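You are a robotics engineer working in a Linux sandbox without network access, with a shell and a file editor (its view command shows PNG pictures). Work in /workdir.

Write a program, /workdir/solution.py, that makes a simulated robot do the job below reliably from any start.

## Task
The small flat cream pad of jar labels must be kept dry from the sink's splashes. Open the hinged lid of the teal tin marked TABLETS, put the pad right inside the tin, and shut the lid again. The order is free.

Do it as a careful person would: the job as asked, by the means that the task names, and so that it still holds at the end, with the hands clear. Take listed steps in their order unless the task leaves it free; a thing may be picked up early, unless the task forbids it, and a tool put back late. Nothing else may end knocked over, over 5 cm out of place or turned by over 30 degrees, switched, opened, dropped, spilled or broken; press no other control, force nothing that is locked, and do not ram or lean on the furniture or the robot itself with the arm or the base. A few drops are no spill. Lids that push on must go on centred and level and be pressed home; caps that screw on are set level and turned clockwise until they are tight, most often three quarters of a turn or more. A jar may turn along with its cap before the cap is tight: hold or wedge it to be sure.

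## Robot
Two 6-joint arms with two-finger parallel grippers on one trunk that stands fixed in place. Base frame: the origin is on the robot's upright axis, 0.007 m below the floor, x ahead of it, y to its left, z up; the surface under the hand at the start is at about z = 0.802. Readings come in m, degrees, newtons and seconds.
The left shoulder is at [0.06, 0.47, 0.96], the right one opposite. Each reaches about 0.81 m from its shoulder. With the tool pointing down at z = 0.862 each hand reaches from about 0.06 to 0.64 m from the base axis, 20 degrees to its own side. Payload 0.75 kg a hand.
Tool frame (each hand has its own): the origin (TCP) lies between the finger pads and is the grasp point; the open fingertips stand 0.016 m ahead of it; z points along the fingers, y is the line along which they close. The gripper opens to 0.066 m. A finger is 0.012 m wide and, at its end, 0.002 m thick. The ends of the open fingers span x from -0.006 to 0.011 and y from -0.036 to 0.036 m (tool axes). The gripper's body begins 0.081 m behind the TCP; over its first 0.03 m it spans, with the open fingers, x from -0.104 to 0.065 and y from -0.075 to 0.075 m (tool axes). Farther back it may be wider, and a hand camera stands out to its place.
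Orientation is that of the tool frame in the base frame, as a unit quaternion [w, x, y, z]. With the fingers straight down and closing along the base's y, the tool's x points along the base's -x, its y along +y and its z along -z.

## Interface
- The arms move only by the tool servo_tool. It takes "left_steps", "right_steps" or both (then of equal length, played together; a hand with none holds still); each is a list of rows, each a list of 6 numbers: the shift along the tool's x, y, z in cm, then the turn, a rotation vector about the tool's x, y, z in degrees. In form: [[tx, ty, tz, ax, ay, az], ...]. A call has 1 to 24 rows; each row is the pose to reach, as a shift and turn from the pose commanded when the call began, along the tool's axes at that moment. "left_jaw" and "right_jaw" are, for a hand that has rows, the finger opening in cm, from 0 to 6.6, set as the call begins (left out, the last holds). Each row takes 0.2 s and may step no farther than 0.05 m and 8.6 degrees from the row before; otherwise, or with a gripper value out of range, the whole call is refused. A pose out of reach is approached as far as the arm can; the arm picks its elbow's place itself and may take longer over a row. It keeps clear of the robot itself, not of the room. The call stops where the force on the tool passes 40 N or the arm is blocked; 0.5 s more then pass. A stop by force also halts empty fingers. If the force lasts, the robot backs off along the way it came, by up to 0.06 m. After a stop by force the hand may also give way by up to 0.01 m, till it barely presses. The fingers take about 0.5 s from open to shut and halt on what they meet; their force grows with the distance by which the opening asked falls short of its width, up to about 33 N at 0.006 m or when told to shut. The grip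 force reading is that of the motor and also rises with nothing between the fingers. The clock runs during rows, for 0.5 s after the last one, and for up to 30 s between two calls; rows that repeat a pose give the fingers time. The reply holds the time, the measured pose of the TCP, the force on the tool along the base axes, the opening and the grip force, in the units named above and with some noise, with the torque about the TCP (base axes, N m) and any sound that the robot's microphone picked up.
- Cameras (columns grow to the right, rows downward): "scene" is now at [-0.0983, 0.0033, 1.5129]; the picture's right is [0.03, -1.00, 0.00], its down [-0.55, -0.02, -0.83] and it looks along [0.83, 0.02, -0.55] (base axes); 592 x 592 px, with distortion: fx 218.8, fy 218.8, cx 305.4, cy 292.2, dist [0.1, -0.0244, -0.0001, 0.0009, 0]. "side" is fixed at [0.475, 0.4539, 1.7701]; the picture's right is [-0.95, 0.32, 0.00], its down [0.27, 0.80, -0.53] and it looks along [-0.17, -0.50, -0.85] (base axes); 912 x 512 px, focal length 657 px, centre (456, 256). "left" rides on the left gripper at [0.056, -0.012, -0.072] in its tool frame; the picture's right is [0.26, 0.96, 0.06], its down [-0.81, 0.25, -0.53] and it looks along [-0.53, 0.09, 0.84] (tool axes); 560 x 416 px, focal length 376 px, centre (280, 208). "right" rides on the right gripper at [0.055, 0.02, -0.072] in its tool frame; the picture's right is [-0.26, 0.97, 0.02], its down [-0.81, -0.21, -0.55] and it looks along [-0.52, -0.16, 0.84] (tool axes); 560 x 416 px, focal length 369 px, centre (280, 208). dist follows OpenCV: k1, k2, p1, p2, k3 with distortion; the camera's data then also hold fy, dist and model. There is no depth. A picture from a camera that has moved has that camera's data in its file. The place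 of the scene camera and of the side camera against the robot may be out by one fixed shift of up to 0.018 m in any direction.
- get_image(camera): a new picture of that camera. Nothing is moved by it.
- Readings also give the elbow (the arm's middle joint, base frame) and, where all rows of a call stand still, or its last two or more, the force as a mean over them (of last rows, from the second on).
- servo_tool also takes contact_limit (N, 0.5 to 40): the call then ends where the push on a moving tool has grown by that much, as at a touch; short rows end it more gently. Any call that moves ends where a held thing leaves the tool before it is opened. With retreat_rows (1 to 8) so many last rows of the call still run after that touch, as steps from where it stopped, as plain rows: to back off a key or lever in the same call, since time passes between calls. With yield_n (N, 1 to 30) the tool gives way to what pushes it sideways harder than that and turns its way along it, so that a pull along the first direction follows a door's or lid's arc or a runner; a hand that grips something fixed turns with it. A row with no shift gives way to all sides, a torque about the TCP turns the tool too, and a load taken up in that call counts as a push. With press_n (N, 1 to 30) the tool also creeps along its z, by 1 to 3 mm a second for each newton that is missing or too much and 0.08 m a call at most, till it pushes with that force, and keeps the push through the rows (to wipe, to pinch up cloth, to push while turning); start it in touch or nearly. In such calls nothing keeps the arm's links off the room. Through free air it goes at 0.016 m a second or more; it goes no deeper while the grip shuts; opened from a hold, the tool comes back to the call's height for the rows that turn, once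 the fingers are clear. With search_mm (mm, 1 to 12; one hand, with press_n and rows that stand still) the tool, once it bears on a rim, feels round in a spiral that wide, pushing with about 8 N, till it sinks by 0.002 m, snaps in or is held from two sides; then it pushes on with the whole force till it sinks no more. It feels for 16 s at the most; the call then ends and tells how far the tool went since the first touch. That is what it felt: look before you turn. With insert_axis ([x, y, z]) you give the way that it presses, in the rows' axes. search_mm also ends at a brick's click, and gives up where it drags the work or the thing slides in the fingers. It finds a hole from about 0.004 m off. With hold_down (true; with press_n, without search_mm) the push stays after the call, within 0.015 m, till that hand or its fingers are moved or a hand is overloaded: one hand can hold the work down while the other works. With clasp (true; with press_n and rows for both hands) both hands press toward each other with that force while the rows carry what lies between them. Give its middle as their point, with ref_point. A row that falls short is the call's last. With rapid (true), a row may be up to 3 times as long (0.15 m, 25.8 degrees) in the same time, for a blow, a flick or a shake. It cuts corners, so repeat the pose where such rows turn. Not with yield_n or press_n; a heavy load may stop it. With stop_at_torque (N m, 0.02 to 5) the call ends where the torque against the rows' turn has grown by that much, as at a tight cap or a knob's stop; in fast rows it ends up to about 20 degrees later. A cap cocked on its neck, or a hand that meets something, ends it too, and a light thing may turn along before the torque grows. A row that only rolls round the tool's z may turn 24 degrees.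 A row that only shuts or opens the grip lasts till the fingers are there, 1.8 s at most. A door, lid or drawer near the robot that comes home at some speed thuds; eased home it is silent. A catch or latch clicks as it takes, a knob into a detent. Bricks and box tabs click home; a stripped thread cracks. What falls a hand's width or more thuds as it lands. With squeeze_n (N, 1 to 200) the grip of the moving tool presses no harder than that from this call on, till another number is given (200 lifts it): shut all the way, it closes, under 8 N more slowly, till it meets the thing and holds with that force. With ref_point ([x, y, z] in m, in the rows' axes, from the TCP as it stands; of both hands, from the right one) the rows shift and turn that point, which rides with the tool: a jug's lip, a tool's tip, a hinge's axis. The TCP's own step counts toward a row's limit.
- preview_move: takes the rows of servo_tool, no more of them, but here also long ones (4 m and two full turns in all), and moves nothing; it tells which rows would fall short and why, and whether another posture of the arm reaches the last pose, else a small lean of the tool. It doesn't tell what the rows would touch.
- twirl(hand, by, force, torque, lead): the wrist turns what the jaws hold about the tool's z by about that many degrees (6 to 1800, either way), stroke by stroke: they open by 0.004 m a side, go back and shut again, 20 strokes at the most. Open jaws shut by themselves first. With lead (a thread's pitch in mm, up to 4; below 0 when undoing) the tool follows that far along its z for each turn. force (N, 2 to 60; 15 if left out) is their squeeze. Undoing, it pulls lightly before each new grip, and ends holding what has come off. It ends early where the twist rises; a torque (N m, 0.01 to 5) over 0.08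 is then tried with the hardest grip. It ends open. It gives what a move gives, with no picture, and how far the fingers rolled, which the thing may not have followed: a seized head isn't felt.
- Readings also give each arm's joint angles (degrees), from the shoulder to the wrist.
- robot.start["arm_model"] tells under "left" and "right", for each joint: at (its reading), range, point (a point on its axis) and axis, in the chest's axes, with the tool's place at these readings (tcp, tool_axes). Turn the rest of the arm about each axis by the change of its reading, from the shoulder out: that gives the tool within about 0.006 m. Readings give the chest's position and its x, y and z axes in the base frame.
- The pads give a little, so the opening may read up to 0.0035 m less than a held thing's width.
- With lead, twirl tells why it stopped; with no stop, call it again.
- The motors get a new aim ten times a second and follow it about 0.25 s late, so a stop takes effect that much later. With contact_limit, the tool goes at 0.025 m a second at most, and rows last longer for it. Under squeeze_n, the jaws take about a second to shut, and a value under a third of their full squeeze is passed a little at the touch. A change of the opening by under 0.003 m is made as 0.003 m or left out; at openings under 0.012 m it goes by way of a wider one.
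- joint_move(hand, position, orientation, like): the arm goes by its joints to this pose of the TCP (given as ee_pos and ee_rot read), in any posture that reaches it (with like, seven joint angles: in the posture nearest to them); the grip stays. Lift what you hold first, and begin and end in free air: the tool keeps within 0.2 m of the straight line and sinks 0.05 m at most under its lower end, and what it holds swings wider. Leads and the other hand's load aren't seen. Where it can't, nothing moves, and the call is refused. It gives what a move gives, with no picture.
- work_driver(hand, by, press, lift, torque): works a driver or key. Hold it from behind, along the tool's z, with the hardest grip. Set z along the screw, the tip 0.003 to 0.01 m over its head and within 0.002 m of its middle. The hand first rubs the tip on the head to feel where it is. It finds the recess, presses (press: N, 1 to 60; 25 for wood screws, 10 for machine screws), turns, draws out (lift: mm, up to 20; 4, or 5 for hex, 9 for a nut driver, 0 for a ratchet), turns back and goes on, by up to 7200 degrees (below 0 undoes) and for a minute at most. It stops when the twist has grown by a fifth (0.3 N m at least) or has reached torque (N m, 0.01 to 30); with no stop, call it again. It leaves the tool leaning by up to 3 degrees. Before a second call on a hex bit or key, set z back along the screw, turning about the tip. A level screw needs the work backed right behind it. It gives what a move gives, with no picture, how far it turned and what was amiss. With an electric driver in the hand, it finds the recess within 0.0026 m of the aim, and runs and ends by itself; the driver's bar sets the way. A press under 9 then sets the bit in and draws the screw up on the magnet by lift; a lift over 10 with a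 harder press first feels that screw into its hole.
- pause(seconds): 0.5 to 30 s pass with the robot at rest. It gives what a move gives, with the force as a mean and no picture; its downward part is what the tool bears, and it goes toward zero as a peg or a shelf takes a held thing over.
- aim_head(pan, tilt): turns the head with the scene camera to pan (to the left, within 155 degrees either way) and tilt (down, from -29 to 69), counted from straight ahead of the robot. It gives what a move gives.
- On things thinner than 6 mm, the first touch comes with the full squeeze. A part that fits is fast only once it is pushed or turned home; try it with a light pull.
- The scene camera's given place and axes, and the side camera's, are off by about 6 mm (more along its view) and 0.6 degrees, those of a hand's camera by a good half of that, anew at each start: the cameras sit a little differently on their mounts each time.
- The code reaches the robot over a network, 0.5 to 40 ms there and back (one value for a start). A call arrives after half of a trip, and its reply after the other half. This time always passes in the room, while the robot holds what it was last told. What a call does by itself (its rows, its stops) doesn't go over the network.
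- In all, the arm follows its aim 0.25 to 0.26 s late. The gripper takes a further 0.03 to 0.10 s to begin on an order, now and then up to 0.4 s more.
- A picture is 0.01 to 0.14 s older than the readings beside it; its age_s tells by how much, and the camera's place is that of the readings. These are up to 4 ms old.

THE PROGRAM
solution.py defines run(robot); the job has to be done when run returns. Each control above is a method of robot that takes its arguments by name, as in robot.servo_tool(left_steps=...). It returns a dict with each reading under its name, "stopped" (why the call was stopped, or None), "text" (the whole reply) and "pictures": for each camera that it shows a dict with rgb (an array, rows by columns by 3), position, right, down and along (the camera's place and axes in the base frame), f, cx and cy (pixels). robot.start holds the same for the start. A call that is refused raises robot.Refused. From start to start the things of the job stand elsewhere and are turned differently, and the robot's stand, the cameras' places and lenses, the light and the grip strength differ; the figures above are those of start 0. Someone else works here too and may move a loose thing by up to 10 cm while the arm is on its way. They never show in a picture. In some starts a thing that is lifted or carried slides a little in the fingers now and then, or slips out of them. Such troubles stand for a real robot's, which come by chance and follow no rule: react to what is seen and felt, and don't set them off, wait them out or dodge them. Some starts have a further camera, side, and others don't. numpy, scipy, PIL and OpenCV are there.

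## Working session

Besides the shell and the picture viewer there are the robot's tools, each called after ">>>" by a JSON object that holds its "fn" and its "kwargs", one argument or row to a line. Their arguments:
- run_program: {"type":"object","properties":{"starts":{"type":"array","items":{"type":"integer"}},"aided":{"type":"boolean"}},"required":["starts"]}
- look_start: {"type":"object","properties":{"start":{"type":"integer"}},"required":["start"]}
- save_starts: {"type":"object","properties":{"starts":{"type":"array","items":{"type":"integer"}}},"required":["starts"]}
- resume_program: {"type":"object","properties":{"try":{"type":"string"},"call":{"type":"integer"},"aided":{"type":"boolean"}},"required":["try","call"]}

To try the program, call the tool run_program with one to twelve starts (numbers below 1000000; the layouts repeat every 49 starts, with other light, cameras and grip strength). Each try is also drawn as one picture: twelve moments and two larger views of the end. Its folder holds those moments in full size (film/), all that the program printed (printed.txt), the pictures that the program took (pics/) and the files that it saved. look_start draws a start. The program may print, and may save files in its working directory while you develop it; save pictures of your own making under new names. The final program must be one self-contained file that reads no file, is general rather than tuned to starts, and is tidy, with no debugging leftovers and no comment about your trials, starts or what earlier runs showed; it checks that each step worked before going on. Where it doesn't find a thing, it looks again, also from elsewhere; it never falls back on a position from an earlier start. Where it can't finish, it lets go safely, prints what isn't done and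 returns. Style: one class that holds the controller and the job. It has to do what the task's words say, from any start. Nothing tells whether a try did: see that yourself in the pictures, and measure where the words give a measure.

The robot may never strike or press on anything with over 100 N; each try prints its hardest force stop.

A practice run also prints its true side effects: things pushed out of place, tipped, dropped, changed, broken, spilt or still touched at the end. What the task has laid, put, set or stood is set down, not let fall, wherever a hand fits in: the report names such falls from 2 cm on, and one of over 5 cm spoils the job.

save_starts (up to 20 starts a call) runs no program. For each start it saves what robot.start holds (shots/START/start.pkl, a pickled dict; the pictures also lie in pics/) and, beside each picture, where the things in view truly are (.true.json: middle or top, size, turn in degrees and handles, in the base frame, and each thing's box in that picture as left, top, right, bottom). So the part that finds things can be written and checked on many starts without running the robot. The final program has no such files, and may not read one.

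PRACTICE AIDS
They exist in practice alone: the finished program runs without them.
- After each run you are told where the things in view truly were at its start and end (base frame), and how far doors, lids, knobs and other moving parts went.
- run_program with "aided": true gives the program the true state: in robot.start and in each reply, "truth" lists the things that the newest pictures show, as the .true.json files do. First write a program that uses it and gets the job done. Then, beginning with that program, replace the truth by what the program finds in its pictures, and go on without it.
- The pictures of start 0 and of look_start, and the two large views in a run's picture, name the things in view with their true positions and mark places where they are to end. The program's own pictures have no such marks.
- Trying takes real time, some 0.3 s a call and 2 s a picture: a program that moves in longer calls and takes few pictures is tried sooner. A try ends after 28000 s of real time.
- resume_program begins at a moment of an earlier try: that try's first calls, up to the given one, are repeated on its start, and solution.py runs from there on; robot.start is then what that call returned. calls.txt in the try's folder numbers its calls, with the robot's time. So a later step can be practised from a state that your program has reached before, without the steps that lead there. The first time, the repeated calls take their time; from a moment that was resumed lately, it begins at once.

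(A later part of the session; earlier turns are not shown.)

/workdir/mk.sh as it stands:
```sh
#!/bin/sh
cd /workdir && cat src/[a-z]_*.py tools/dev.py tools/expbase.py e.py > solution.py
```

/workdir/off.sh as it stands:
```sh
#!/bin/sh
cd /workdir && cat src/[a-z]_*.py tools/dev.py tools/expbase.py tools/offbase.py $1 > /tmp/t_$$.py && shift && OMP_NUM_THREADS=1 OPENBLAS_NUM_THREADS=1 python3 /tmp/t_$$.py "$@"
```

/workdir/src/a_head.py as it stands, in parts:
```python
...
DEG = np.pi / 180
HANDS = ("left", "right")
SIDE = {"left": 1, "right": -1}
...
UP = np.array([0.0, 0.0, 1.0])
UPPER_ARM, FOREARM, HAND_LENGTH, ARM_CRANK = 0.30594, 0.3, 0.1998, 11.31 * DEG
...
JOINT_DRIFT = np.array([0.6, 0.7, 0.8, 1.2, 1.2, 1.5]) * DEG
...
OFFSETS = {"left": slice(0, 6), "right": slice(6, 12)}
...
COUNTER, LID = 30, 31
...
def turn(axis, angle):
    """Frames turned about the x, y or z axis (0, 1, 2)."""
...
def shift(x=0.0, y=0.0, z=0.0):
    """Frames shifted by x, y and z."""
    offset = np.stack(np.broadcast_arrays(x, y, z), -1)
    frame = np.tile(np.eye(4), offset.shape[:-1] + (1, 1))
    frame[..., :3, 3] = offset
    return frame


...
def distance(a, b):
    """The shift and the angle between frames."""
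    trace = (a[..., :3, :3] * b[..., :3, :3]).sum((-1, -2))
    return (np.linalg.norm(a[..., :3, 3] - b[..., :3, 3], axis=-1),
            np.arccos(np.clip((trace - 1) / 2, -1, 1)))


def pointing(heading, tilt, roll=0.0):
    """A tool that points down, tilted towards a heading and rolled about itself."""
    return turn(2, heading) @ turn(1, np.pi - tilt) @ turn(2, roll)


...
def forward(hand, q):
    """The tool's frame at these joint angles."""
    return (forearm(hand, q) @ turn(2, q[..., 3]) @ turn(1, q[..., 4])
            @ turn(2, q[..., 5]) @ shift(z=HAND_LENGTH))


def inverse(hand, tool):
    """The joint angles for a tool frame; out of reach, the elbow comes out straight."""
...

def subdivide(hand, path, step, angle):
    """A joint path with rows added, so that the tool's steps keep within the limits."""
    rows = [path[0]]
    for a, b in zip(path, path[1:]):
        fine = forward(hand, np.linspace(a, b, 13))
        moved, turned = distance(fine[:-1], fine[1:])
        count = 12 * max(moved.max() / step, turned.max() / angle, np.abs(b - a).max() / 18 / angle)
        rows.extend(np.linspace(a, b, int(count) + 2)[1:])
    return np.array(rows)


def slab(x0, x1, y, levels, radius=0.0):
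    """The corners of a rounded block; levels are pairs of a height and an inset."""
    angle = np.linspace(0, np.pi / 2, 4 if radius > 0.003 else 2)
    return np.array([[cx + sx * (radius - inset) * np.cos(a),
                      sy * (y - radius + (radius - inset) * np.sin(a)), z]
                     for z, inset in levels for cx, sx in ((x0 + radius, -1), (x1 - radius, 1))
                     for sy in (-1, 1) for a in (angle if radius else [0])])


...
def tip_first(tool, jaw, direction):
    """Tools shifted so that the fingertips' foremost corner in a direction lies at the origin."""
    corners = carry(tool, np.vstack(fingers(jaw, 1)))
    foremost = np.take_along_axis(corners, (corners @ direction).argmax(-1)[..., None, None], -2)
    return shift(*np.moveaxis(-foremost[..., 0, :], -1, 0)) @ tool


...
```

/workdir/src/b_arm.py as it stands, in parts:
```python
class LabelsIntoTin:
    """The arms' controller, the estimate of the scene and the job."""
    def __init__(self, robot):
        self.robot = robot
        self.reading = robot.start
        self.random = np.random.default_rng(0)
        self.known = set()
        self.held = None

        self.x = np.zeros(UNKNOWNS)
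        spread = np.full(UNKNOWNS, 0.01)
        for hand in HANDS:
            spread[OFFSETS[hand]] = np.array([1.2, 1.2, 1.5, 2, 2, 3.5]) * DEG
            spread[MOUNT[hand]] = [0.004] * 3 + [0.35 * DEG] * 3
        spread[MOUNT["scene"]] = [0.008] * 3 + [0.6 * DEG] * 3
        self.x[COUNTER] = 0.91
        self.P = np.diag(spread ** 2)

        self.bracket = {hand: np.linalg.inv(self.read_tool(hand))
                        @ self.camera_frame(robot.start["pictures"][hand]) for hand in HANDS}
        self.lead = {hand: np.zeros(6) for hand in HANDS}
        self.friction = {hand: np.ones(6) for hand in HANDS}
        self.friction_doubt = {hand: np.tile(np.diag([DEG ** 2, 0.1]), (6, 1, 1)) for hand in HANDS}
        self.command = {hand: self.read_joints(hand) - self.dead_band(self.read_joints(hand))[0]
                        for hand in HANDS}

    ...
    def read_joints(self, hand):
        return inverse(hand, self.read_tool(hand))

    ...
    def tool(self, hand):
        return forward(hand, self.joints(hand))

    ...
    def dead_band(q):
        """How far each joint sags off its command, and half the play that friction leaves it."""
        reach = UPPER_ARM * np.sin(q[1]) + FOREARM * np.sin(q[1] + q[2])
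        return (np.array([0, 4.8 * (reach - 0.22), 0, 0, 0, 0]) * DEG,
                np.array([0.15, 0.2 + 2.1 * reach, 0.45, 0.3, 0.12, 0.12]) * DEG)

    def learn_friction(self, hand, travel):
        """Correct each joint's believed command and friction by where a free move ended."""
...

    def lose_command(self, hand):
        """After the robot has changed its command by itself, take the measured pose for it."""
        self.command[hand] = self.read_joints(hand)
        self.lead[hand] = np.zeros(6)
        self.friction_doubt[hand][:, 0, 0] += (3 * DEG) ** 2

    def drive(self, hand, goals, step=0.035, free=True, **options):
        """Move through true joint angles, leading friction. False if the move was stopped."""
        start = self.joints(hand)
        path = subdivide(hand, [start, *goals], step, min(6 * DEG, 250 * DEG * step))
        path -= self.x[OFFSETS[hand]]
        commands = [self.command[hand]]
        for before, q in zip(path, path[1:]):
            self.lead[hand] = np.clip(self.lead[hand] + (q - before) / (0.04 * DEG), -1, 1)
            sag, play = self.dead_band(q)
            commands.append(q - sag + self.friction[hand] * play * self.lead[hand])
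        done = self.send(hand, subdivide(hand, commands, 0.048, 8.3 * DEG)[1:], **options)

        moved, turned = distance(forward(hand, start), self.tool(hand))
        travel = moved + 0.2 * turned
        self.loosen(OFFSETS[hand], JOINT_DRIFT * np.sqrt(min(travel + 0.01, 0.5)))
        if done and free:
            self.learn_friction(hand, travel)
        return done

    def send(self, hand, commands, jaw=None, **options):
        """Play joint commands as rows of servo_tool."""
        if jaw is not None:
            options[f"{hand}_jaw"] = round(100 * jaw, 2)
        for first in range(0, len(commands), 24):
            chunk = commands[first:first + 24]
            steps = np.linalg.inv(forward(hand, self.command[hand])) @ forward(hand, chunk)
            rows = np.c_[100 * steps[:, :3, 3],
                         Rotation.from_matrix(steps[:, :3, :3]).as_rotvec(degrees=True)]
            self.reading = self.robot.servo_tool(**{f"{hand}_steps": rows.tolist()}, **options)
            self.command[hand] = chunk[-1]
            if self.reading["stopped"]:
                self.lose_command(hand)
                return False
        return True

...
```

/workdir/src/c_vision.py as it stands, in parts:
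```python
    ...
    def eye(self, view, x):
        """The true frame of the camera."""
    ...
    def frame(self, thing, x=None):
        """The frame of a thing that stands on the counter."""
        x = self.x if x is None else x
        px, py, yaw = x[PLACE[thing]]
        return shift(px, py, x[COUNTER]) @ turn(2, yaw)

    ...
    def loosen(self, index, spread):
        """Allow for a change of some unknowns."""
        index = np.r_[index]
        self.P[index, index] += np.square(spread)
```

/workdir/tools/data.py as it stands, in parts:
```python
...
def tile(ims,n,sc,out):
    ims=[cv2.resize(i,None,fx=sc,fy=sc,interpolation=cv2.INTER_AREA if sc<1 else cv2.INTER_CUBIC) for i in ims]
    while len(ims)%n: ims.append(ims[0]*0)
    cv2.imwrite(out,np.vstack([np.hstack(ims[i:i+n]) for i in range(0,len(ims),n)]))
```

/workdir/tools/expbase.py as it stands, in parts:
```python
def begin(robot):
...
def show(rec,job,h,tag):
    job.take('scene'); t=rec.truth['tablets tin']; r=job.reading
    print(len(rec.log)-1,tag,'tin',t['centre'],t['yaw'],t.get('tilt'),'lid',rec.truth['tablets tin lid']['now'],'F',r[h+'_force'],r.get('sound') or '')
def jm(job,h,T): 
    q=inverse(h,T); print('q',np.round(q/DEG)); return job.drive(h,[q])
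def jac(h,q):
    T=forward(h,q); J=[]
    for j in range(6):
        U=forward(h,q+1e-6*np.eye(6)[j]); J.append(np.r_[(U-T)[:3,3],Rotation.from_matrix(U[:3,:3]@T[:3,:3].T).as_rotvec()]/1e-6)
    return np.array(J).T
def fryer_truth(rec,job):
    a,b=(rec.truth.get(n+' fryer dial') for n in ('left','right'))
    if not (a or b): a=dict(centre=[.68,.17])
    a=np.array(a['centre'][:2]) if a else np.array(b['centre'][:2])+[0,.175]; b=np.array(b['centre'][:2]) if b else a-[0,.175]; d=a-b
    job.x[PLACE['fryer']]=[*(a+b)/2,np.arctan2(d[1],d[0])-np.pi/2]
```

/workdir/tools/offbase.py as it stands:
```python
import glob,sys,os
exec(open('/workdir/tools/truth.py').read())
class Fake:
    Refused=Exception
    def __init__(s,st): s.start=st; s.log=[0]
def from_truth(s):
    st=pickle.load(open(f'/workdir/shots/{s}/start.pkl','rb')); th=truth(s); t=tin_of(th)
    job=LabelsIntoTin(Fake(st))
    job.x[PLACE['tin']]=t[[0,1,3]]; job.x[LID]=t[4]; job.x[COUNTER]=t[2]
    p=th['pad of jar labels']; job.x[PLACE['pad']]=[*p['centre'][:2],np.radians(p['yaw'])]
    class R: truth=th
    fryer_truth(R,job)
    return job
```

```bash
cd /workdir && ls runs runs/* | head -120; cat tools/calls.py tools/summ2.py tools/truth.py; python3 tools/summ2.py
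```

```text
runs:
004_start4
005_start13
005_start4
005_start40
005_start7
006_start1
006_start10
006_start3
006_start40
006_start8
007_start14
007_start27
007_start34
008_start37
009_start11
009_start15
009_start17
010_start37
011_start11
011_start37
012_start13
012_start2
013_start13
013_start2
014_start37
015_start37
016_start2
016_start37
017_start2
017_start37
017_start43
018_start24
018_start37
018_start43

runs/004_start4:
calls.txt
film.png
log.pkl
printed.txt
solution.py

runs/005_start13:
calls.txt
film.png
log.pkl
printed.txt
solution.py

runs/005_start4:
calls.txt
film.png
log.pkl
printed.txt
solution.py

runs/005_start40:
film.png
log.pkl
printed.txt
solution.py

runs/005_start7:
calls.txt
film.png
log.pkl
printed.txt
solution.py

runs/006_start1:
calls.txt
film.png
log.pkl
printed.txt
solution.py

runs/006_start10:
calls.txt
film.png
log.pkl
printed.txt
solution.py

runs/006_start3:
calls.txt
film.png
log.pkl
printed.txt
solution.py

runs/006_start40:
calls.txt
film.png
log.pkl
printed.txt
solution.py

runs/006_start8:
calls.txt
film.png
log.pkl
printed.txt
solution.py

runs/007_start14:
calls.txt
film.png
log.pkl
printed.txt
rec.pkl
solution.py

runs/007_start27:
calls.txt
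film.png
log.pkl
printed.txt
rec.pkl
solution.py
import pickle,numpy as np,sys,glob
np.set_printoptions(suppress=True,linewidth=200)
L=pickle.load(open(glob.glob(f'/workdir/runs/{sys.argv[1]}')[0]+'/log.pkl','rb'))
for i in range(int(sys.argv[2]),min(int(sys.argv[3]),len(L))):
    r=L[i]; k=r['_call'][1]
    if r['_call'][0]!='servo_tool': continue
    m='left' if 'left_steps' in k else 'right'; h=sys.argv[4] if len(sys.argv)>4 else m
    print(i,m[0],len(k[m+'_steps']),np.round(k[m+'_steps'][-1],1),{a:b for a,b in k.items() if 'steps' not in a and 'axis' not in a} or '','pos',np.round(np.array(r[h+'_ee_pos'])*1e3,1),'F',np.round(r[h+'_force']),'q',np.round(np.delete(r[h+'_joint angles'],2)),r[h+'_gripper_width'],r[h+'_grasp_force'],'STOP' if r['stopped'] else '',[l for l in r['text'].split('\n') if not l.startswith(('left','right','chest','head','time','stop'))] or '')
import pickle,json,glob,os,sys
import numpy as np
for s in sorted(int(x) for x in os.listdir('shots')):
    d=pickle.load(open(f'shots/{s}/start.pkl','rb'))
    th={}
    for f in glob.glob(f'shots/{s}/pics/*.true.json'):
        for t in json.load(open(f))['things']:
            th[t['name']]=t
    t=th['tablets tin'];l=th['tablets tin lid'];p=th.get('pad of jar labels')
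    h=np.array(l['handles'][0])-l['pivot']
    fr=[th[k]['handles'][0][:2] for k in th if 'fryer drawer' in k]
    print(s,'side' in d['pictures'],'tin',t['centre'],'front %4.0f'%np.degrees(np.arctan2(h[1],h[0])),'lid',l['now'],'pad',p and (p['centre'][:2],p['yaw']),fr, set(th)-{'tablets tin','tablets tin lid','pad of jar labels','left fryer dial','right fryer dial','left fryer drawer','right fryer drawer','washing-up bowl','dishwasher tablet','air fryer','tap spout'} or '')
import pickle,json,glob,os,numpy as np
def truth(s):
    th={}
    for f in glob.glob(f'/workdir/shots/{s}/pics/*.true.json'):
        for t in json.load(open(f))['things']: th[t['name']]=t
    return th
def tin_of(th):
    t=th['tablets tin'];l=th['tablets tin lid']
    return np.array([*t['centre'][:2],t['foot_top_z'][0],np.radians(t['yaw']-90),np.radians(l['now'])])
0 True tin [0.441, 0.045, 0.942] front   25 lid 12.1 pad ([0.339, 0.244], 99.0) [[0.502, 0.269], [0.513, 0.094]] 
1 True tin [0.448, -0.071, 0.929] front   33 lid -0.0 pad ([0.53, 0.151], -88.0) [] 
2 True tin [0.373, 0.052, 0.937] front  -71 lid -0.0 pad ([0.382, 0.239], -98.0) [[0.474, 0.263], [0.487, 0.088]] 
3 True tin [0.468, -0.055, 0.934] front -108 lid 9.2 pad ([0.479, 0.232], 6.0) [] 
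4 True tin [0.511, -0.038, 0.933] front  167 lid -0.0 pad ([0.471, 0.234], 108.0) [] 
5 True tin [0.49, -0.15, 0.944] front    0 lid 14.1 pad ([0.5, 0.191], -69.0) [] 
6 True tin [0.454, 0.043, 0.932] front   21 lid -0.0 pad ([0.489, 0.196], -87.0) [[0.543, 0.123]] 
7 True tin [0.43, -0.069, 0.933] front  -77 lid 10.7 pad ([0.422, 0.088], 11.0) [] 
8 True tin [0.516, -0.066, 0.94] front  -36 lid -0.0 pad ([0.524, 0.116], -106.0) [] 
9 True tin [0.473, -0.035, 0.935] front  100 lid -0.0 pad ([0.453, 0.09], -21.0) [[0.509, 0.228]] 
10 True tin [0.49, -0.016, 0.93] front   93 lid -0.0 pad ([0.391, 0.134], 28.0) [] 
11 True tin [0.447, -0.018, 0.925] front  169 lid -0.0 pad ([0.451, 0.171], -103.0) [[0.504, 0.242], [0.503, 0.067]] 
12 True tin [0.463, 0.053, 0.928] front   94 lid 0.0 pad ([0.395, 0.199], -67.0) [[0.568, 0.261], [0.57, 0.086]] 
13 True tin [0.416, -0.04, 0.932] front   82 lid -0.0 pad ([0.415, 0.239], 21.0) [] 
14 True tin [0.476, 0.005, 0.931] front  -66 lid -0.0 pad ([0.562, 0.2], 171.0) [] 
15 True tin [0.366, -0.022, 0.932] front -172 lid 8.5 pad ([0.368, 0.159], 175.0) [[0.49, 0.045], [0.485, 0.22]] 
16 True tin [0.482, 0.064, 0.934] front  126 lid 0.0 pad ([0.484, 0.274], -179.0) [[0.567, 0.13], [0.557, 0.305]] 
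17 True tin [0.419, -0.018, 0.925] front -169 lid 14.5 pad ([0.421, 0.242], 123.0) [[0.495, 0.204], [0.492, 0.029]] 
18 True tin [0.347, 0.005, 0.94] front    2 lid 13.9 pad ([0.354, 0.302], 91.0) [[0.46, 0.264], [0.477, 0.09]] 
19 True tin [0.491, 0.019, 0.928] front  161 lid 11.5 pad ([0.4, 0.183], -90.0) [[0.448, 0.238], [0.556, 0.101]] 
20 True tin [0.466, -0.044, 0.942] front -113 lid -0.0 pad ([0.551, 0.076], -39.0) [] 
21 True tin [0.385, -0.004, 0.942] front  133 lid 12.8 pad ([0.459, 0.118], 107.0) [[0.512, 0.19], [0.508, 0.015]] 
22 True tin [0.43, 0.066, 0.941] front  -82 lid -0.0 pad ([0.422, 0.223], -79.0) [[0.499, 0.162], [0.484, 0.336]] 
23 True tin [0.389, -0.003, 0.932] front   92 lid 10.5 pad ([0.385, 0.211], -15.0) [[0.516, 0.219], [0.516, 0.044]] 
24 True tin [0.43, 0.061, 0.929] front  153 lid -0.0 pad ([0.323, 0.265], 10.0) [[0.499, 0.318], [0.51, 0.144]] 
25 True tin [0.396, 0.044, 0.929] front -138 lid -0.0 pad ([0.394, 0.271], 159.0) [[0.513, 0.28], [0.523, 0.105]] 
26 True tin [0.384, 0.06, 0.929] front  154 lid 0.0 pad ([0.354, 0.299], -131.0) [[0.486, 0.242], [0.486, 0.067]] 
27 True tin [0.528, -0.09, 0.943] front  -19 lid -0.0 pad ([0.497, 0.12], 154.0) [] 
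28 True tin [0.488, -0.033, 0.939] front   71 lid -0.0 pad ([0.476, 0.164], 168.0) [] 
29 True tin [0.362, 0.067, 0.934] front  -83 lid -0.0 pad ([0.439, 0.32], -46.0) [[0.46, 0.298], [0.478, 0.124]] 
30 True tin [0.372, -0.086, 0.937] front    7 lid 8.2 pad ([0.416, 0.078], 52.0) [[0.493, -0.047]] 
31 True tin [0.431, 0.092, 0.926] front  109 lid -0.0 pad ([0.39, 0.334], -54.0) [[0.495, 0.323], [0.515, 0.149]] 
32 True tin [0.409, 0.03, 0.935] front  113 lid 14.7 pad ([0.408, 0.168], 147.0) [[0.526, 0.284], [0.547, 0.11]] 
33 True tin [0.431, 0.013, 0.927] front  166 lid 15.0 pad ([0.427, 0.175], 109.0) [] 
34 True tin [0.534, -0.007, 0.931] front -100 lid 0.0 pad ([0.449, 0.193], -72.0) [] 
35 True tin [0.469, 0.027, 0.94] front -150 lid 16.5 pad ([0.408, 0.257], 154.0) [[0.518, 0.29], [0.538, 0.116]] 
36 True tin [0.393, 0.034, 0.934] front  -90 lid 7.7 pad ([0.405, 0.268], -48.0) [[0.517, 0.216], [0.51, 0.041]] 
37 True tin [0.394, -0.035, 0.942] front -178 lid -0.0 pad ([0.374, 0.172], 18.0) [[0.503, 0.223]] 
38 True tin [0.537, -0.029, 0.937] front  131 lid 14.2 pad ([0.433, 0.03], 55.0) [[0.435, 0.21]] 
39 True tin [0.448, -0.019, 0.926] front  173 lid 15.0 pad ([0.471, 0.137], -72.0) [] 
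40 True tin [0.518, -0.073, 0.931] front -175 lid 11.9 pad ([0.448, 0.148], -22.0) [] 
41 True tin [0.448, -0.012, 0.93] front   78 lid 10.5 pad ([0.5, 0.103], 151.0) [] 
42 True tin [0.516, 0.046, 0.926] front -155 lid -0.0 pad ([0.54, 0.267], -117.0) [] 
43 True tin [0.414, -0.042, 0.926] front -137 lid 0.0 pad ([0.422, 0.123], -107.0) [[0.549, -0.001]] 
44 True tin [0.466, -0.004, 0.93] front -115 lid -0.0 pad ([0.415, 0.16], -62.0) [] 
45 True tin [0.477, -0.002, 0.943] front -152 lid 6.1 pad ([0.54, 0.207], 47.0) [] 
46 True tin [0.472, 0.049, 0.942] front   98 lid -0.0 pad ([0.436, 0.262], 170.0) [[0.51, 0.147], [0.498, 0.321]] 
47 True tin [0.451, -0.089, 0.928] front  -35 lid -0.0 pad ([0.423, 0.13], -8.0) [[0.53, 0.163], [0.529, -0.012]] 
48 True tin [0.384, 0.138, 0.933] front -162 lid -0.0 pad ([0.353, 0.354], -53.0) [[0.518, 0.336]] 
```

```bash
cd /workdir && cat > /tmp/k.py <<'EOF'
rows=[]
for d in sorted(glob.glob('/workdir/runs/0*')):
    try: L=pickle.load(open(d+'/log.pkl','rb'))
    except Exception as e: continue
    job=LabelsIntoTin(Fake(L[0]))
    cmd={h:None for h in HANDS}
    # start command unknown: regress with differences between successive calls
    cmd={h:forward(h,job.command[h]) for h in HANDS}; ok={h:True for h in HANDS}
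    data={h:[] for h in HANDS}
    def add(h):
        q=job.read_joints(h); tau=jac(h,q).T@np.r_[job.reading[h+'_force'],job.reading[h+'_torque']]
        data[h].append(np.r_[q,inverse(h,cmd[h])-q,tau])
    for h in HANDS: add(h)
    for r in L[1:]:
        n,k=r['_call']
        if n=='joint_move': ok[k['hand']]=False
        if n!='servo_tool': continue
        job.reading=r
        for h in HANDS:
            if h+'_steps' not in k: continue
            row=np.array(k[h+'_steps'][-1]); S=shift(*row[:3]/100); S[:3,:3]=Rotation.from_rotvec(row[3:],degrees=True).as_matrix()
            cmd[h]=cmd[h]@S
            if r['stopped'] or 'press_n' in k or 'yield_n' in k: ok[h]=False
            if ok[h]: add(h)
    for h in HANDS:
        D=np.array(data[h])
        if len(D)>=8:
            e=np.diff(D[:,6:12],axis=0); t=np.diff(D[:,12:],axis=0)
            K=(e*t).sum(0)/(e*e).sum(0); res=(t-K*e).std(0)
            print(d[-12:],h[0],len(D),'K',K.round(1),'res',res.round(2))
            rows.append(D)
pickle.dump(rows,open('/tmp/rows.pkl','wb'))
D=rows[-3]
for r in D: print((r[:6]/DEG).round(0),(r[6:12]/DEG).round(2),r[12:].round(2))
EOF
./off.sh /tmp/k.py
```

```text
/005_start13 l 19 K [   2.3  -60.1 -293.1   33.4  -66.3   -4. ] res [0.73 1.84 3.1  0.31 2.49 0.07]
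/005_start13 r 11 K [ 141.7  -62.7 -555.3   15.5 -299.4   -4. ] res [0.58 2.53 4.77 0.32 2.6  0.08]
s/005_start4 l 16 K [ -75.7  -56.5 -380.6   -3.9 -163.1   -2.4] res [1.03 1.83 3.2  0.39 2.68 0.07]
s/005_start4 r 10 K [  35.7  -36.9 -645.8   31.8 -367.8    5.5] res [0.83 3.1  4.6  0.27 3.16 0.05]
s/005_start7 l 19 K [ -17.9  -75.7  -57.    12.9 -157.4   -2.4] res [1.03 2.02 3.97 0.25 2.45 0.06]
s/005_start7 r 11 K [ -15.4  -59.4 -200.3  -18.3 -415.6   -5.1] res [0.56 1.97 5.25 0.28 2.   0.09]
s/006_start1 l 11 K [-746.8   72.1 -443.2   59.8  -81.    -5.5] res [2.   1.24 4.44 0.53 5.87 0.08]
s/006_start1 r 14 K [-126.1   78.2 -334.6  -22.4 -388.5   -1.3] res [1.26 0.8  3.93 0.44 3.69 0.05]
/006_start10 l 15 K [   2.7   17.8 -361.7   10.5  217.1   -4.6] res [1.81 1.69 4.14 0.45 3.48 0.07]
/006_start10 r 8 K [-151.    13.4 -304.9  -15.8 -108.1    5. ] res [0.41 1.81 6.62 0.17 4.78 0.08]
s/006_start3 l 17 K [-108.   -12.2 -337.3   20.5   75.9   -7.2] res [1.21 2.24 3.2  0.34 3.39 0.08]
s/006_start3 r 10 K [ -53.2   86.1 -567.4    8.7 -227.4   -3.3] res [0.46 0.8  4.43 0.23 3.74 0.06]
/006_start40 l 14 K [ -36.2   15.4 -621.2  -45.7  -42.8   -2.4] res [1.83 1.27 1.72 0.37 4.04 0.09]
/006_start40 r 12 K [  12.3  -69.1 -452.8    2.2   44.4   -9.3] res [1.53 1.55 1.1  0.64 2.41 0.07]
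s/006_start8 l 13 K [-217.    22.6 -345.9   -3.8  118.2   -2.9] res [2.73 1.69 4.99 0.73 5.26 0.12]
s/006_start8 r 10 K [  51.1   37.4 -391.2   -5.6   24.3   -6.2] res [1.95 1.28 1.97 0.5  4.23 0.07]
/007_start14 l 35 K [ -12.2 -118.2 -236.   -12.4  -31.7   -5.4] res [0.6  1.38 2.2  0.22 1.2  0.07]
/007_start14 r 35 K [ -18.2 -138.1 -327.8  -27.4  -47.1   -1.1] res [0.49 1.35 1.98 0.26 1.42 0.06]
/007_start27 l 35 K [ -26.3 -120.2 -259.   -12.6   -4.3   -3.2] res [0.36 1.15 1.89 0.25 1.29 0.07]
/007_start27 r 35 K [ -38.3 -136.  -272.3   27.2  -19.    -3.7] res [0.38 1.29 2.04 0.34 1.39 0.06]
/007_start34 l 35 K [ -57.5 -103.1 -304.9  -22.8  -42.3   -3.1] res [0.34 1.55 1.99 0.25 1.49 0.06]
/007_start34 r 35 K [ -47.5 -126.1 -298.5   -3.4    0.2   -5.8] res [0.56 1.33 1.7  0.36 1.4  0.07]
/008_start37 r 19 K [ -12.  -103.3 -378.6  -18.3  -84.1    1. ] res [0.93 1.57 2.49 0.64 1.62 0.08]
/009_start11 r 18 K [ -45.5 -104.6 -397.2   -5.7 -201.8   -2.1] res [0.62 1.78 1.73 0.21 1.59 0.11]
/009_start15 r 15 K [  53.3 -123.2 -344.9   -1.7 -141.2   -5.1] res [0.68 1.47 1.41 0.44 1.37 0.06]
/009_start17 r 20 K [ -91.9  -65.  -241.3   23.1  145.     0.7] res [1.14 1.27 1.99 0.48 1.92 0.06]
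/010_start37 l 9 K [ -31.2 -170.6 -321.3  -93.3 -106.8   -9.1] res [0.43 1.2  1.49 0.19 0.8  0.1 ]
/011_start11 r 37 K [ -85.8 -106.2  -90.7    0.1  -41.2   -0. ] res [0.52 1.05 1.42 0.19 0.55 0.16]
/011_start37 l 22 K [ -28.7  -72.7 -493.2  -10.4 -120.     2.5] res [0.46 3.6  2.16 0.17 3.47 0.06]
/011_start37 r 32 K [  36.  -120.8 -154.4   -2.3  -91.8   -0. ] res [0.5  0.71 1.49 0.24 0.45 0.12]
/012_start13 l 20 K [ -34.1   -7.   -29.2  -27.3 -129.7   -4.2] res [1.26 2.48 4.98 0.28 3.95 0.05]
/012_start13 r 11 K [ -99.4 -122.1   43.1  -21.3 -126.9   -3.4] res [0.33 2.61 4.21 0.22 2.16 0.03]
s/012_start2 l 11 K [ -77.2  -17.2 -421.1  -15.7  285.7   -8.7] res [0.43 2.38 1.14 0.06 2.97 0.05]
s/012_start2 r 23 K [  90.1   39.8 -287.5    8.6  236.4   -0.8] res [1.73 1.69 3.49 0.36 4.31 0.05]
/013_start13 l 19 K [-141.5 -106.7 -350.1  -15.6 -191.    -3.9] res [1.17 0.88 2.13 0.75 1.64 0.09]
/013_start13 r 20 K [-149.3   45.1 -413.2  -11.  -314.4   -4.2] res [0.67 1.88 3.07 0.25 1.51 0.07]
s/013_start2 l 29 K [  13.2   86.3 -456.   -30.8  -60.4    3. ] res [0.42 1.65 1.97 0.18 2.56 0.05]
s/013_start2 r 11 K [-191.9 -136.8 -394.6  -97.4 -174.2  -14.4] res [2.13 1.59 2.57 0.89 2.6  0.12]
/015_start37 l 19 K [ -16.4 -136.9 -275.7    6.9   -1.5   -1.9] res [0.59 1.29 1.67 0.28 1.26 0.1 ]
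s/016_start2 r 8 K [ -67.1  -82.  -734.7   -7.   -93.1   -4. ] res [0.69 0.65 1.17 0.3  0.79 0.04]
/016_start37 l 22 K [ -22.8 -100.6 -222.7   -2.3  -86.5    1.8] res [1.33 0.71 1.63 0.38 0.89 0.13]
/016_start37 r 10 K [-137.5  -88.5 -407.4  -13.9 -154.     3.2] res [1.27 1.5  2.49 0.72 2.21 0.03]
/017_start37 l 16 K [ -59.8  -74.4 -340.6  -12.1 -187.2   -1.3] res [1.28 1.71 3.68 0.37 2.42 0.07]
/017_start43 r 13 K [-331.3  -86.  -354.   -97.3  -93.9  -11.8] res [3.33 1.05 2.46 1.37 4.06 0.06]
/018_start24 l 10 K [-335.  -139.6 -477.6   22.4  -68.2  -15.3] res [0.93 1.28 1.1  0.81 1.98 0.2 ]
/018_start37 l 10 K [ -79.1  -22.9 -416.2  -31.5  -27.   -13.5] res [1.45 1.74 3.25 0.81 3.14 0.23]
/018_start43 r 12 K [-328.2  -99.5 -353.7  -67.   -19.7   -8.6] res [2.66 1.06 2.49 1.26 3.65 0.1 ]
[-49.  10.  57.  -0. 114. -49.] [-0.   -0.51  0.    0.    0.   -0.  ] [-0.09 -0.47 -0.21 -0.09  0.09  0.03]
[ -6. -16.  86.   0. 111.  -6.] [-0.08 -1.08  0.38  0.3  -0.23 -0.01] [-0.07  0.18 -3.6  -0.01 -1.6  -0.09]
[-22.  15. 101. -79.  59.  30.] [-0.14  0.08  0.27 -0.52 -0.31  0.33] [ 1.26 -2.39 -2.96 -1.06 -0.2   0.05]
[-30.  21. 105. -87.  51.  42.] [-0.15  0.04  0.02  0.13 -0.06 -0.25] [ 0.59 -2.2  -2.1  -0.64  0.32  0.06]
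[-36.  24. 104. -92.  47.  45.] [ 0.07  0.23 -0.7  -0.33  0.39  0.4 ] [-1.32 -0.91  3.08  1.15  1.7   0.04]
[-39.  25.  96. -72.  40.  27.] [ 0.28 -2.61 -1.04 -0.18 -1.22  1.13] [-1.51  6.68  7.66  1.43  1.35 -0.5 ]
[-44.  24.  93. -50.  35.  10.] [ 0.27 -2.59 -1.07 -0.12 -1.25  1.25] [-1.54  6.24  7.79  0.8   2.75 -0.41]
[-42.  21.  97. -58.  35.  17.] [-0.27 -2.88  0.15 -0.79 -0.1   0.13] [ 2.86  3.77 -3.17 -0.17 -2.9   0.11]
[-43.  20.  99. -61.  33.  20.] [-0.05 -1.77  0.47 -0.9  -0.16  0.78] [ 1.55  1.05 -3.84 -0.52 -1.98  0.07]
[-27.  17. 109. -85.  54.  42.] [ 0.25 -1.88  0.49 -0.42  0.22  0.12] [ 1.94  1.85 -2.86 -0.95 -2.46  0.04]
```

```bash
cd /workdir && cat > /tmp/k2.py <<'EOF'
rows=pickle.load(open('/tmp/rows.pkl','rb'))
for D in rows:
    if len(D)<30: continue
    h='left'
    out=[]
    for model in ('full','pos','pos3','d.01','d.03','d.1'):
        A=[];b=[]
        for r in D[1:]:
            q,e,tau=r[:6],r[6:12],r[12:]; J=jac(h,q); w=np.linalg.solve(J.T,tau)
            if model=='full': M=np.linalg.inv(J.T)[:3]
            elif model=='pos': M=np.linalg.pinv(J[:3].T)
            elif model=='pos3': M=np.c_[np.linalg.inv(J[:3,:3].T),np.zeros((3,3))]
            else: M=np.linalg.solve(J@J.T+float(model[1:])**2*np.eye(6),J)[:3]
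            reach=UPPER_ARM*np.sin(q[1])+FOREARM*np.sin(q[1]+q[2])
            A.append(np.c_[-M*e,M,M[:,1]*np.sin(q[1]),M[:,1]*np.sin(q[1]+q[2]),M[:,2]*np.sin(q[1]+q[2])]); b.append(w[:3])
        A=np.vstack(A);b=np.hstack(b); c=np.linalg.lstsq(A,b,rcond=None)[0]
        print(model,'res %.2f of %.2f'%((A@c-b).std(),b.std()),c[:6].round(0),c[12:].round(1))
    print()
EOF
./off.sh /tmp/k2.py; python3 - <<'EOF'
import pickle
d=pickle.load(open('/workdir/shots/0/start.pkl','rb'))
print(d['arm_model']['left'])
EOF
```

```text
full res 4.06 of 5.12 [  -2.   81.  163. -117.  -80.   25.] [ -1.  -13.6  12.7]
pos res 3.65 of 5.12 [ 82. 111. 364. 153. 292.  -0.] [-8.2 19.  29.1]
pos3 res 4.22 of 5.12 [ 28.  88. 143.  -0.  -0.   0.] [-1.2  6.7 27.1]
d.01 res 4.06 of 5.12 [  -2.   82.  164. -117.  -80.   26.] [ -1.  -13.6  12.7]
d.03 res 4.05 of 5.12 [  -2.   84.  168. -119.  -80.   26.] [ -1.1 -13.7  13.3]
d.1 res 4.01 of 5.12 [   3.  106.  214. -133.  -79.   32.] [ -1.4 -14.6  19.7]

full res 2.82 of 5.91 [ -7. 104. 199. -33. -24.  26.] [ -1.4 -12.2  13.9]
pos res 2.49 of 5.91 [ 42. 152. 431.  85. 220.  -0.] [-9.4 14.3 14.8]
pos3 res 3.46 of 5.91 [ 36. 129. 229.  -0.  -0.   0.] [-1.7  5.2 30.8]
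d.01 res 2.82 of 5.91 [ -7. 105. 200. -33. -24.  26.] [ -1.4 -12.2  13.9]
d.03 res 2.80 of 5.91 [ -7. 108. 206. -34. -25.  26.] [ -1.4 -12.5  14.3]
d.1 res 2.67 of 5.91 [  2. 136. 275. -38. -25.  25.] [ -1.8 -14.7  19.2]

full res 2.73 of 5.12 [ 57. 113. 177. -52.  37. -14.] [-5.5 26.4  3. ]
pos res 2.62 of 5.12 [ 66. 135. 381. 119. 202.  -0.] [-5.4  1.1  9.3]
pos3 res 3.08 of 5.12 [ 26. 132. 208.   0.  -0.  -0.] [-5.5 29.5  9.9]
d.01 res 2.73 of 5.12 [ 57. 114. 177. -52.  37. -14.] [-5.5 26.4  3. ]
d.03 res 2.72 of 5.12 [ 60. 116. 182. -53.  37. -15.] [-5.6 27.   3.2]
d.1 res 2.65 of 5.12 [ 83. 143. 239. -68.  33. -23.] [-6.8 32.5  4.4]

full res 3.62 of 5.57 [ 86.  68. 153.  16.  12. -44.] [-4.5 25.  17.3]
pos res 3.37 of 5.57 [ 68. 110. 351.  60. 197.   0.] [-12.1  38.2  15.3]
pos3 res 3.88 of 5.57 [ 26.  98. 177.  -0.  -0.  -0.] [-5.1 35.2 26. ]
d.01 res 3.62 of 5.57 [ 86.  68. 154.  16.  12. -44.] [-4.5 25.1 17.4]
d.03 res 3.61 of 5.57 [ 89.  71. 158.  17.  13. -46.] [-4.6 26.1 18. ]
d.1 res 3.53 of 5.57 [134.  97. 209.  41.  22. -70.] [-5.8 35.4 25.2]

full res 3.07 of 5.98 [ -56.  103.  197. -111.  -87.   38.] [  1.1 -41.7 -20.1]
pos res 2.94 of 5.98 [109. 149. 376. 192. 158.   0.] [-1.5 -8.5 -4.8]
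pos3 res 3.67 of 5.98 [ 54. 117. 216.   0.  -0.   0.] [ 0.6 -7.5  7.9]
d.01 res 3.07 of 5.98 [ -56.  103.  198. -111.  -87.   38.] [  1.1 -41.8 -20.2]
d.03 res 3.06 of 5.98 [ -55.  106.  204. -112.  -88.   38.] [  1.2 -42.5 -20.5]
d.1 res 2.99 of 5.98 [ -42.  134.  268. -128.  -92.   39.] [  1.3 -49.1 -22.9]

full res 2.64 of 5.71 [ 51. 117. 207. -28.   2. -22.] [-1.8 -9.4 -5.7]
pos res 2.76 of 5.71 [101. 151. 409. 103. 118.   0.] [-3.2  1.3  3.6]
pos3 res 3.20 of 5.71 [ 46. 132. 244.  -0.  -0.   0.] [-2.2 10.8  8.8]
d.01 res 2.63 of 5.71 [ 51. 117. 208. -28.   2. -22.] [-1.8 -9.5 -5.8]
d.03 res 2.62 of 5.71 [ 53. 120. 214. -28.   1. -23.] [-1.8 -9.7 -6. ]
d.1 res 2.56 of 5.71 [ 82. 147. 283. -25.  -9. -38.] [ -2.3 -11.9  -8.3]

full res 2.52 of 6.61 [ 82. 166.  18.  -0.   6.  -0.] [-0.5 -7.4 -7.3]
pos res 1.93 of 6.61 [228. 117. 128. 278. 104.   0.] [ 7.2 -9.6 -0.9]
pos3 res 2.83 of 6.61 [ 54. 163.  18.  -0.  -0.   0.] [  1.2 -20.7 -26.8]
d.01 res 2.48 of 6.61 [ 84. 168.  17.  -0.   5.  -0.] [-0.5 -7.7 -7.8]
d.03 res 2.40 of 6.61 [ 88. 172.  15.  -0.   2.  -0.] [ -0.6 -11.2 -11.7]
d.1 res 2.41 of 6.61 [106. 205.  16.  -1.  10.  -0.] [ -1.2 -16.5 -17.1]

full res 1.96 of 5.93 [ 17. 146. 119.  -3.  29.   0.] [-5.6 -2.5 -7.8]
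pos res 1.59 of 5.93 [-37.  94. 127. 135.  91.   0.] [  7.7   2.2 -14.2]
pos3 res 2.34 of 5.93 [-17. 138. 123.  -0.  -0.   0.] [ -3.5 -13.4 -23.7]
d.01 res 1.96 of 5.93 [ 18. 146. 121.  -3.  29.   0.] [-5.6 -2.7 -8. ]
d.03 res 1.95 of 5.93 [ 22. 152. 132.  -3.  25.   0.] [-5.6 -4.4 -9.9]
d.1 res 2.19 of 5.93 [ 20. 188. 177.  -7.  36.  -0.] [ -6.5 -16.6 -23.5]

{'at': [48.99, 3.99, 0.0, 58.28, 0.11, 118.45, 48.93], 'range': [[-175.0, 175.0], [-104.0, 70.0], [0.0, 0.0], [2.0, 178.0], [-175.0, 175.0], [-105.0, 126.0], [-175.0, 175.0]], 'point': [[0.06, 0.47, -0.048], [0.06, 0.47, 0.0], [0.06, 0.47, 0.0], [0.1127, 0.4094, 0.2951], [0.2288, 0.2759, 0.3882], [0.2869, 0.2091, 0.4348], [0.2859, 0.2099, 0.33]], 'axis': [[0.0, 0.0, -1.0], [0.7546, 0.6562, 0.0], [0.0, 0.0, 0.0], [0.7546, 0.6562, 0.0], [-0.5808, 0.6679, -0.4654], [0.7552, 0.6555, -0.0016], [0.0093, -0.0083, 0.9999]], 'slides': [False, False, False, False, False, False, False], 'tcp': [0.2851, 0.2107, 0.235], 'tool_axes': [[-1.0, 0.0011, 0.0086], [0.0012, 1.0, 0.0083], [-0.0085, 0.0083, -0.9999]]}
```

```bash
cd /workdir && python3 - <<'EOF'
import re
s=open('src/a_head.py').read()
old=s[s.index('def subdivide'):s.index('def slab')]
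new='''def subdivide(path, step, angle):
    """A joint path of one or both arms with rows added, so that the tools' steps keep within the limits."""
    rows = [path[0]]
    for a, b in zip(path, path[1:]):
        fine = forward("left", np.linspace(a, b, 13))
        moved, turned = distance(fine[:-1], fine[1:])
        count = 12 * max(moved.max() / step, turned.max() / angle, np.abs(b - a).max() / 18 / angle)
        rows.extend(np.linspace(a, b, int(count) + 2)[1:])
    return np.array(rows)


'''
open('src/a_head.py','w').write(s.replace(old,new))
s=open('src/b_arm.py').read()
old=s[s.index('    def lose_command'):]
new='''    def lose_command(self, hand):
        """After the robot has changed its command by itself, take the measured pose for it."""
        self.command[hand] = self.read_joints(hand)
        self.lead[hand] = np.zeros(6)
        self.friction_doubt[hand][:, 0, 0] += (3 * DEG) ** 2
        self.pushing.pop(hand, None)

    def aim(self, hand):
        """Where a move begins: at the arm's pose or, while it pushes, at its last goal."""
        return self.pushing.get(hand, self.read_joints(hand)) + self.x[OFFSETS[hand]]

    def commands(self, hand, path):
        """The commands that lead the joints' friction and sag along a path of true angles."""
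        path = path - self.x[OFFSETS[hand]]
        commands = [self.command[hand]]
        for before, q in zip(path, path[1:]):
            self.lead[hand] = np.clip(self.lead[hand] + (q - before) / (0.04 * DEG), -1, 1)
            sag, play = self.dead_band(q)
            commands.append(q - sag + self.friction[hand] * play * self.lead[hand])
        return commands

    def drive(self, goals, step=0.035, free=True, **options):
        """Move each hand named in goals through its true joint angles. False if the move was stopped."""
        starts = {hand: self.tool(hand) for hand in goals}
        path = subdivide(np.stack([[self.aim(hand), *goals[hand]] for hand in goals], 1),
                         step, min(6 * DEG, 250 * DEG * step))
        commands = np.stack([self.commands(hand, path[:, i]) for i, hand in enumerate(goals)], 1)
        done = self.send(list(goals), subdivide(commands, 0.048, 8.3 * DEG)[1:], **options)

        for hand, start in starts.items():
            moved, turned = distance(start, self.tool(hand))
            travel = moved + 0.2 * turned
            self.loosen(OFFSETS[hand], JOINT_DRIFT * np.sqrt(min(travel + 0.01, 0.5)))
            self.pushing.pop(hand, None)
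            if done and free:
                self.learn_friction(hand, travel)
            elif done:
                self.pushing[hand] = goals[hand][-1] - self.x[OFFSETS[hand]]
        return done

    def send(self, hands, commands, jaws=None, **options):
        """Play joint commands (rows by hands) through servo_tool."""
        options.update({f"{hand}_jaw": round(100 * jaw, 2) for hand, jaw in (jaws or {}).items()})
        for first in range(0, len(commands), 24):
            for hand, chunk in zip(hands, np.swapaxes(commands[first:first + 24], 0, 1)):
                steps = np.linalg.inv(forward(hand, self.command[hand])) @ forward(hand, chunk)
                turns = Rotation.from_matrix(steps[:, :3, :3]).as_rotvec(degrees=True)
                options[f"{hand}_steps"] = np.c_[100 * steps[:, :3, 3], turns].tolist()
                self.command[hand] = chunk[-1]
            self.reading = self.robot.servo_tool(**options)
            if self.reading["stopped"]:
                for hand in hands:
                    self.lose_command(hand)
                return False
        return True

    def grip(self, hand, jaw, rows=3, **options):
        """Set the fingers' opening with the arm at rest."""
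        self.send([hand], np.tile(self.command[hand], (rows, 1, 1)), {hand: jaw}, **options)

    def line(self, hand, goal, step=0.01, **options):
        """Move the tool straight to a frame."""
        start = forward(hand, self.aim(hand))
        count = int(distance(start, goal)[0] / 0.02) + 1
        tools = forward(hand, np.linspace(self.aim(hand), inverse(hand, goal), count + 1)[1:])
        tools[:, :3, 3] = np.linspace(start[:3, 3], goal[:3, 3], count + 1)[1:]
        return self.drive({hand: inverse(hand, tools)}, step, **options)

    def settle(self, hand, goal, tolerance=0.001):
        """Correct the tool's pose until it is on the goal; gives the distance left."""
        for _ in range(4):
            moved, turned = distance(self.tool(hand), goal)
            if moved < tolerance and turned < 10 * tolerance or not self.line(hand, goal):
                break
        return distance(self.tool(hand), goal)[0]

'''
s=s.replace(old,new).replace("        self.held = None\n","        self.held = None\n        self.pushing = {}\n")
open('src/b_arm.py','w').write(s)
s=open('tools/expbase.py').read()
s=s.replace("print('q',np.round(q/DEG)); return job.drive(h,[q])","print('q',np.round(q/DEG)); return job.drive({h:[q]})")
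open('tools/expbase.py','w').write(s)
EOF
cat > e.py <<'EOF'
def run(robot):
    rec,job=begin(robot); fryer_truth(rec,job); D=[]
    try:
        z0=job.x[COUNTER]
        def put(tag,h): D.append((tag,h,job.command[h].copy(),job.read_joints(h),np.r_[job.reading[h+'_force'],job.reading[h+'_torque']]))
        def off(h,T,d,tag):
            job.send([h],np.tile(inverse(h,shift(*np.array(d)/1000)@T),(3,1,1))); put(tag,h); return job.reading['stopped']
        for k,(h,T) in enumerate([('left',shift(.42,.12,z0)@tip_first(pointing(-50*DEG,35*DEG,0),0,-UP)),('left',shift(.42,.11,z0)@tip_first(pointing(-90*DEG,50*DEG,0),0,-UP)),
                    ('right',job.frame('tin')@shift(z=.056)@turn(2,-job.x[34])@tip_first(pointing(65*DEG,40*DEG,0),0,-UP))]):
            job.grip(h,0,1); jm(job,h,shift(z=.05)@T); job.line(h,shift(z=.015)@T); C=forward(h,job.command[h]); put((k,'z'),h)
            for z in range(4,70,3):
                if off(h,C,(0,0,-z),(k,'z')) or job.reading[h+'_force'][2]>25: break
            a=job.read_joints(h)[0]; t=np.array([-np.sin(a),np.cos(a),0]); r=np.array([np.cos(a),np.sin(a),0])
            if k==2: show(rec,job,h,'pressed')
            for s in (3,6,9,12,16,20,25,30,25,20,15,10,5,0,-5,-10,-15,-20,-25,-30,-20,-10):
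                if off(h,C,s*t-z*UP,(k,'t')): break
                if k==2 and abs(s)==30: show(rec,job,h,'dragged')
            else:
              for s in (-2,-4,-6,-8,-6,-4,-2,0,2,4,6):
                if off(h,C,s*r-10*t-z*UP,(k,'r')): break
            job.line(h,shift(z=.08)@T); jm(job,h,shift(.25,.45*SIDE[h],1.16)@pointing(0,0))
    finally: pickle.dump(D,open('D.pkl','wb'))
EOF
./mk.sh
```

```text
(no output)
```

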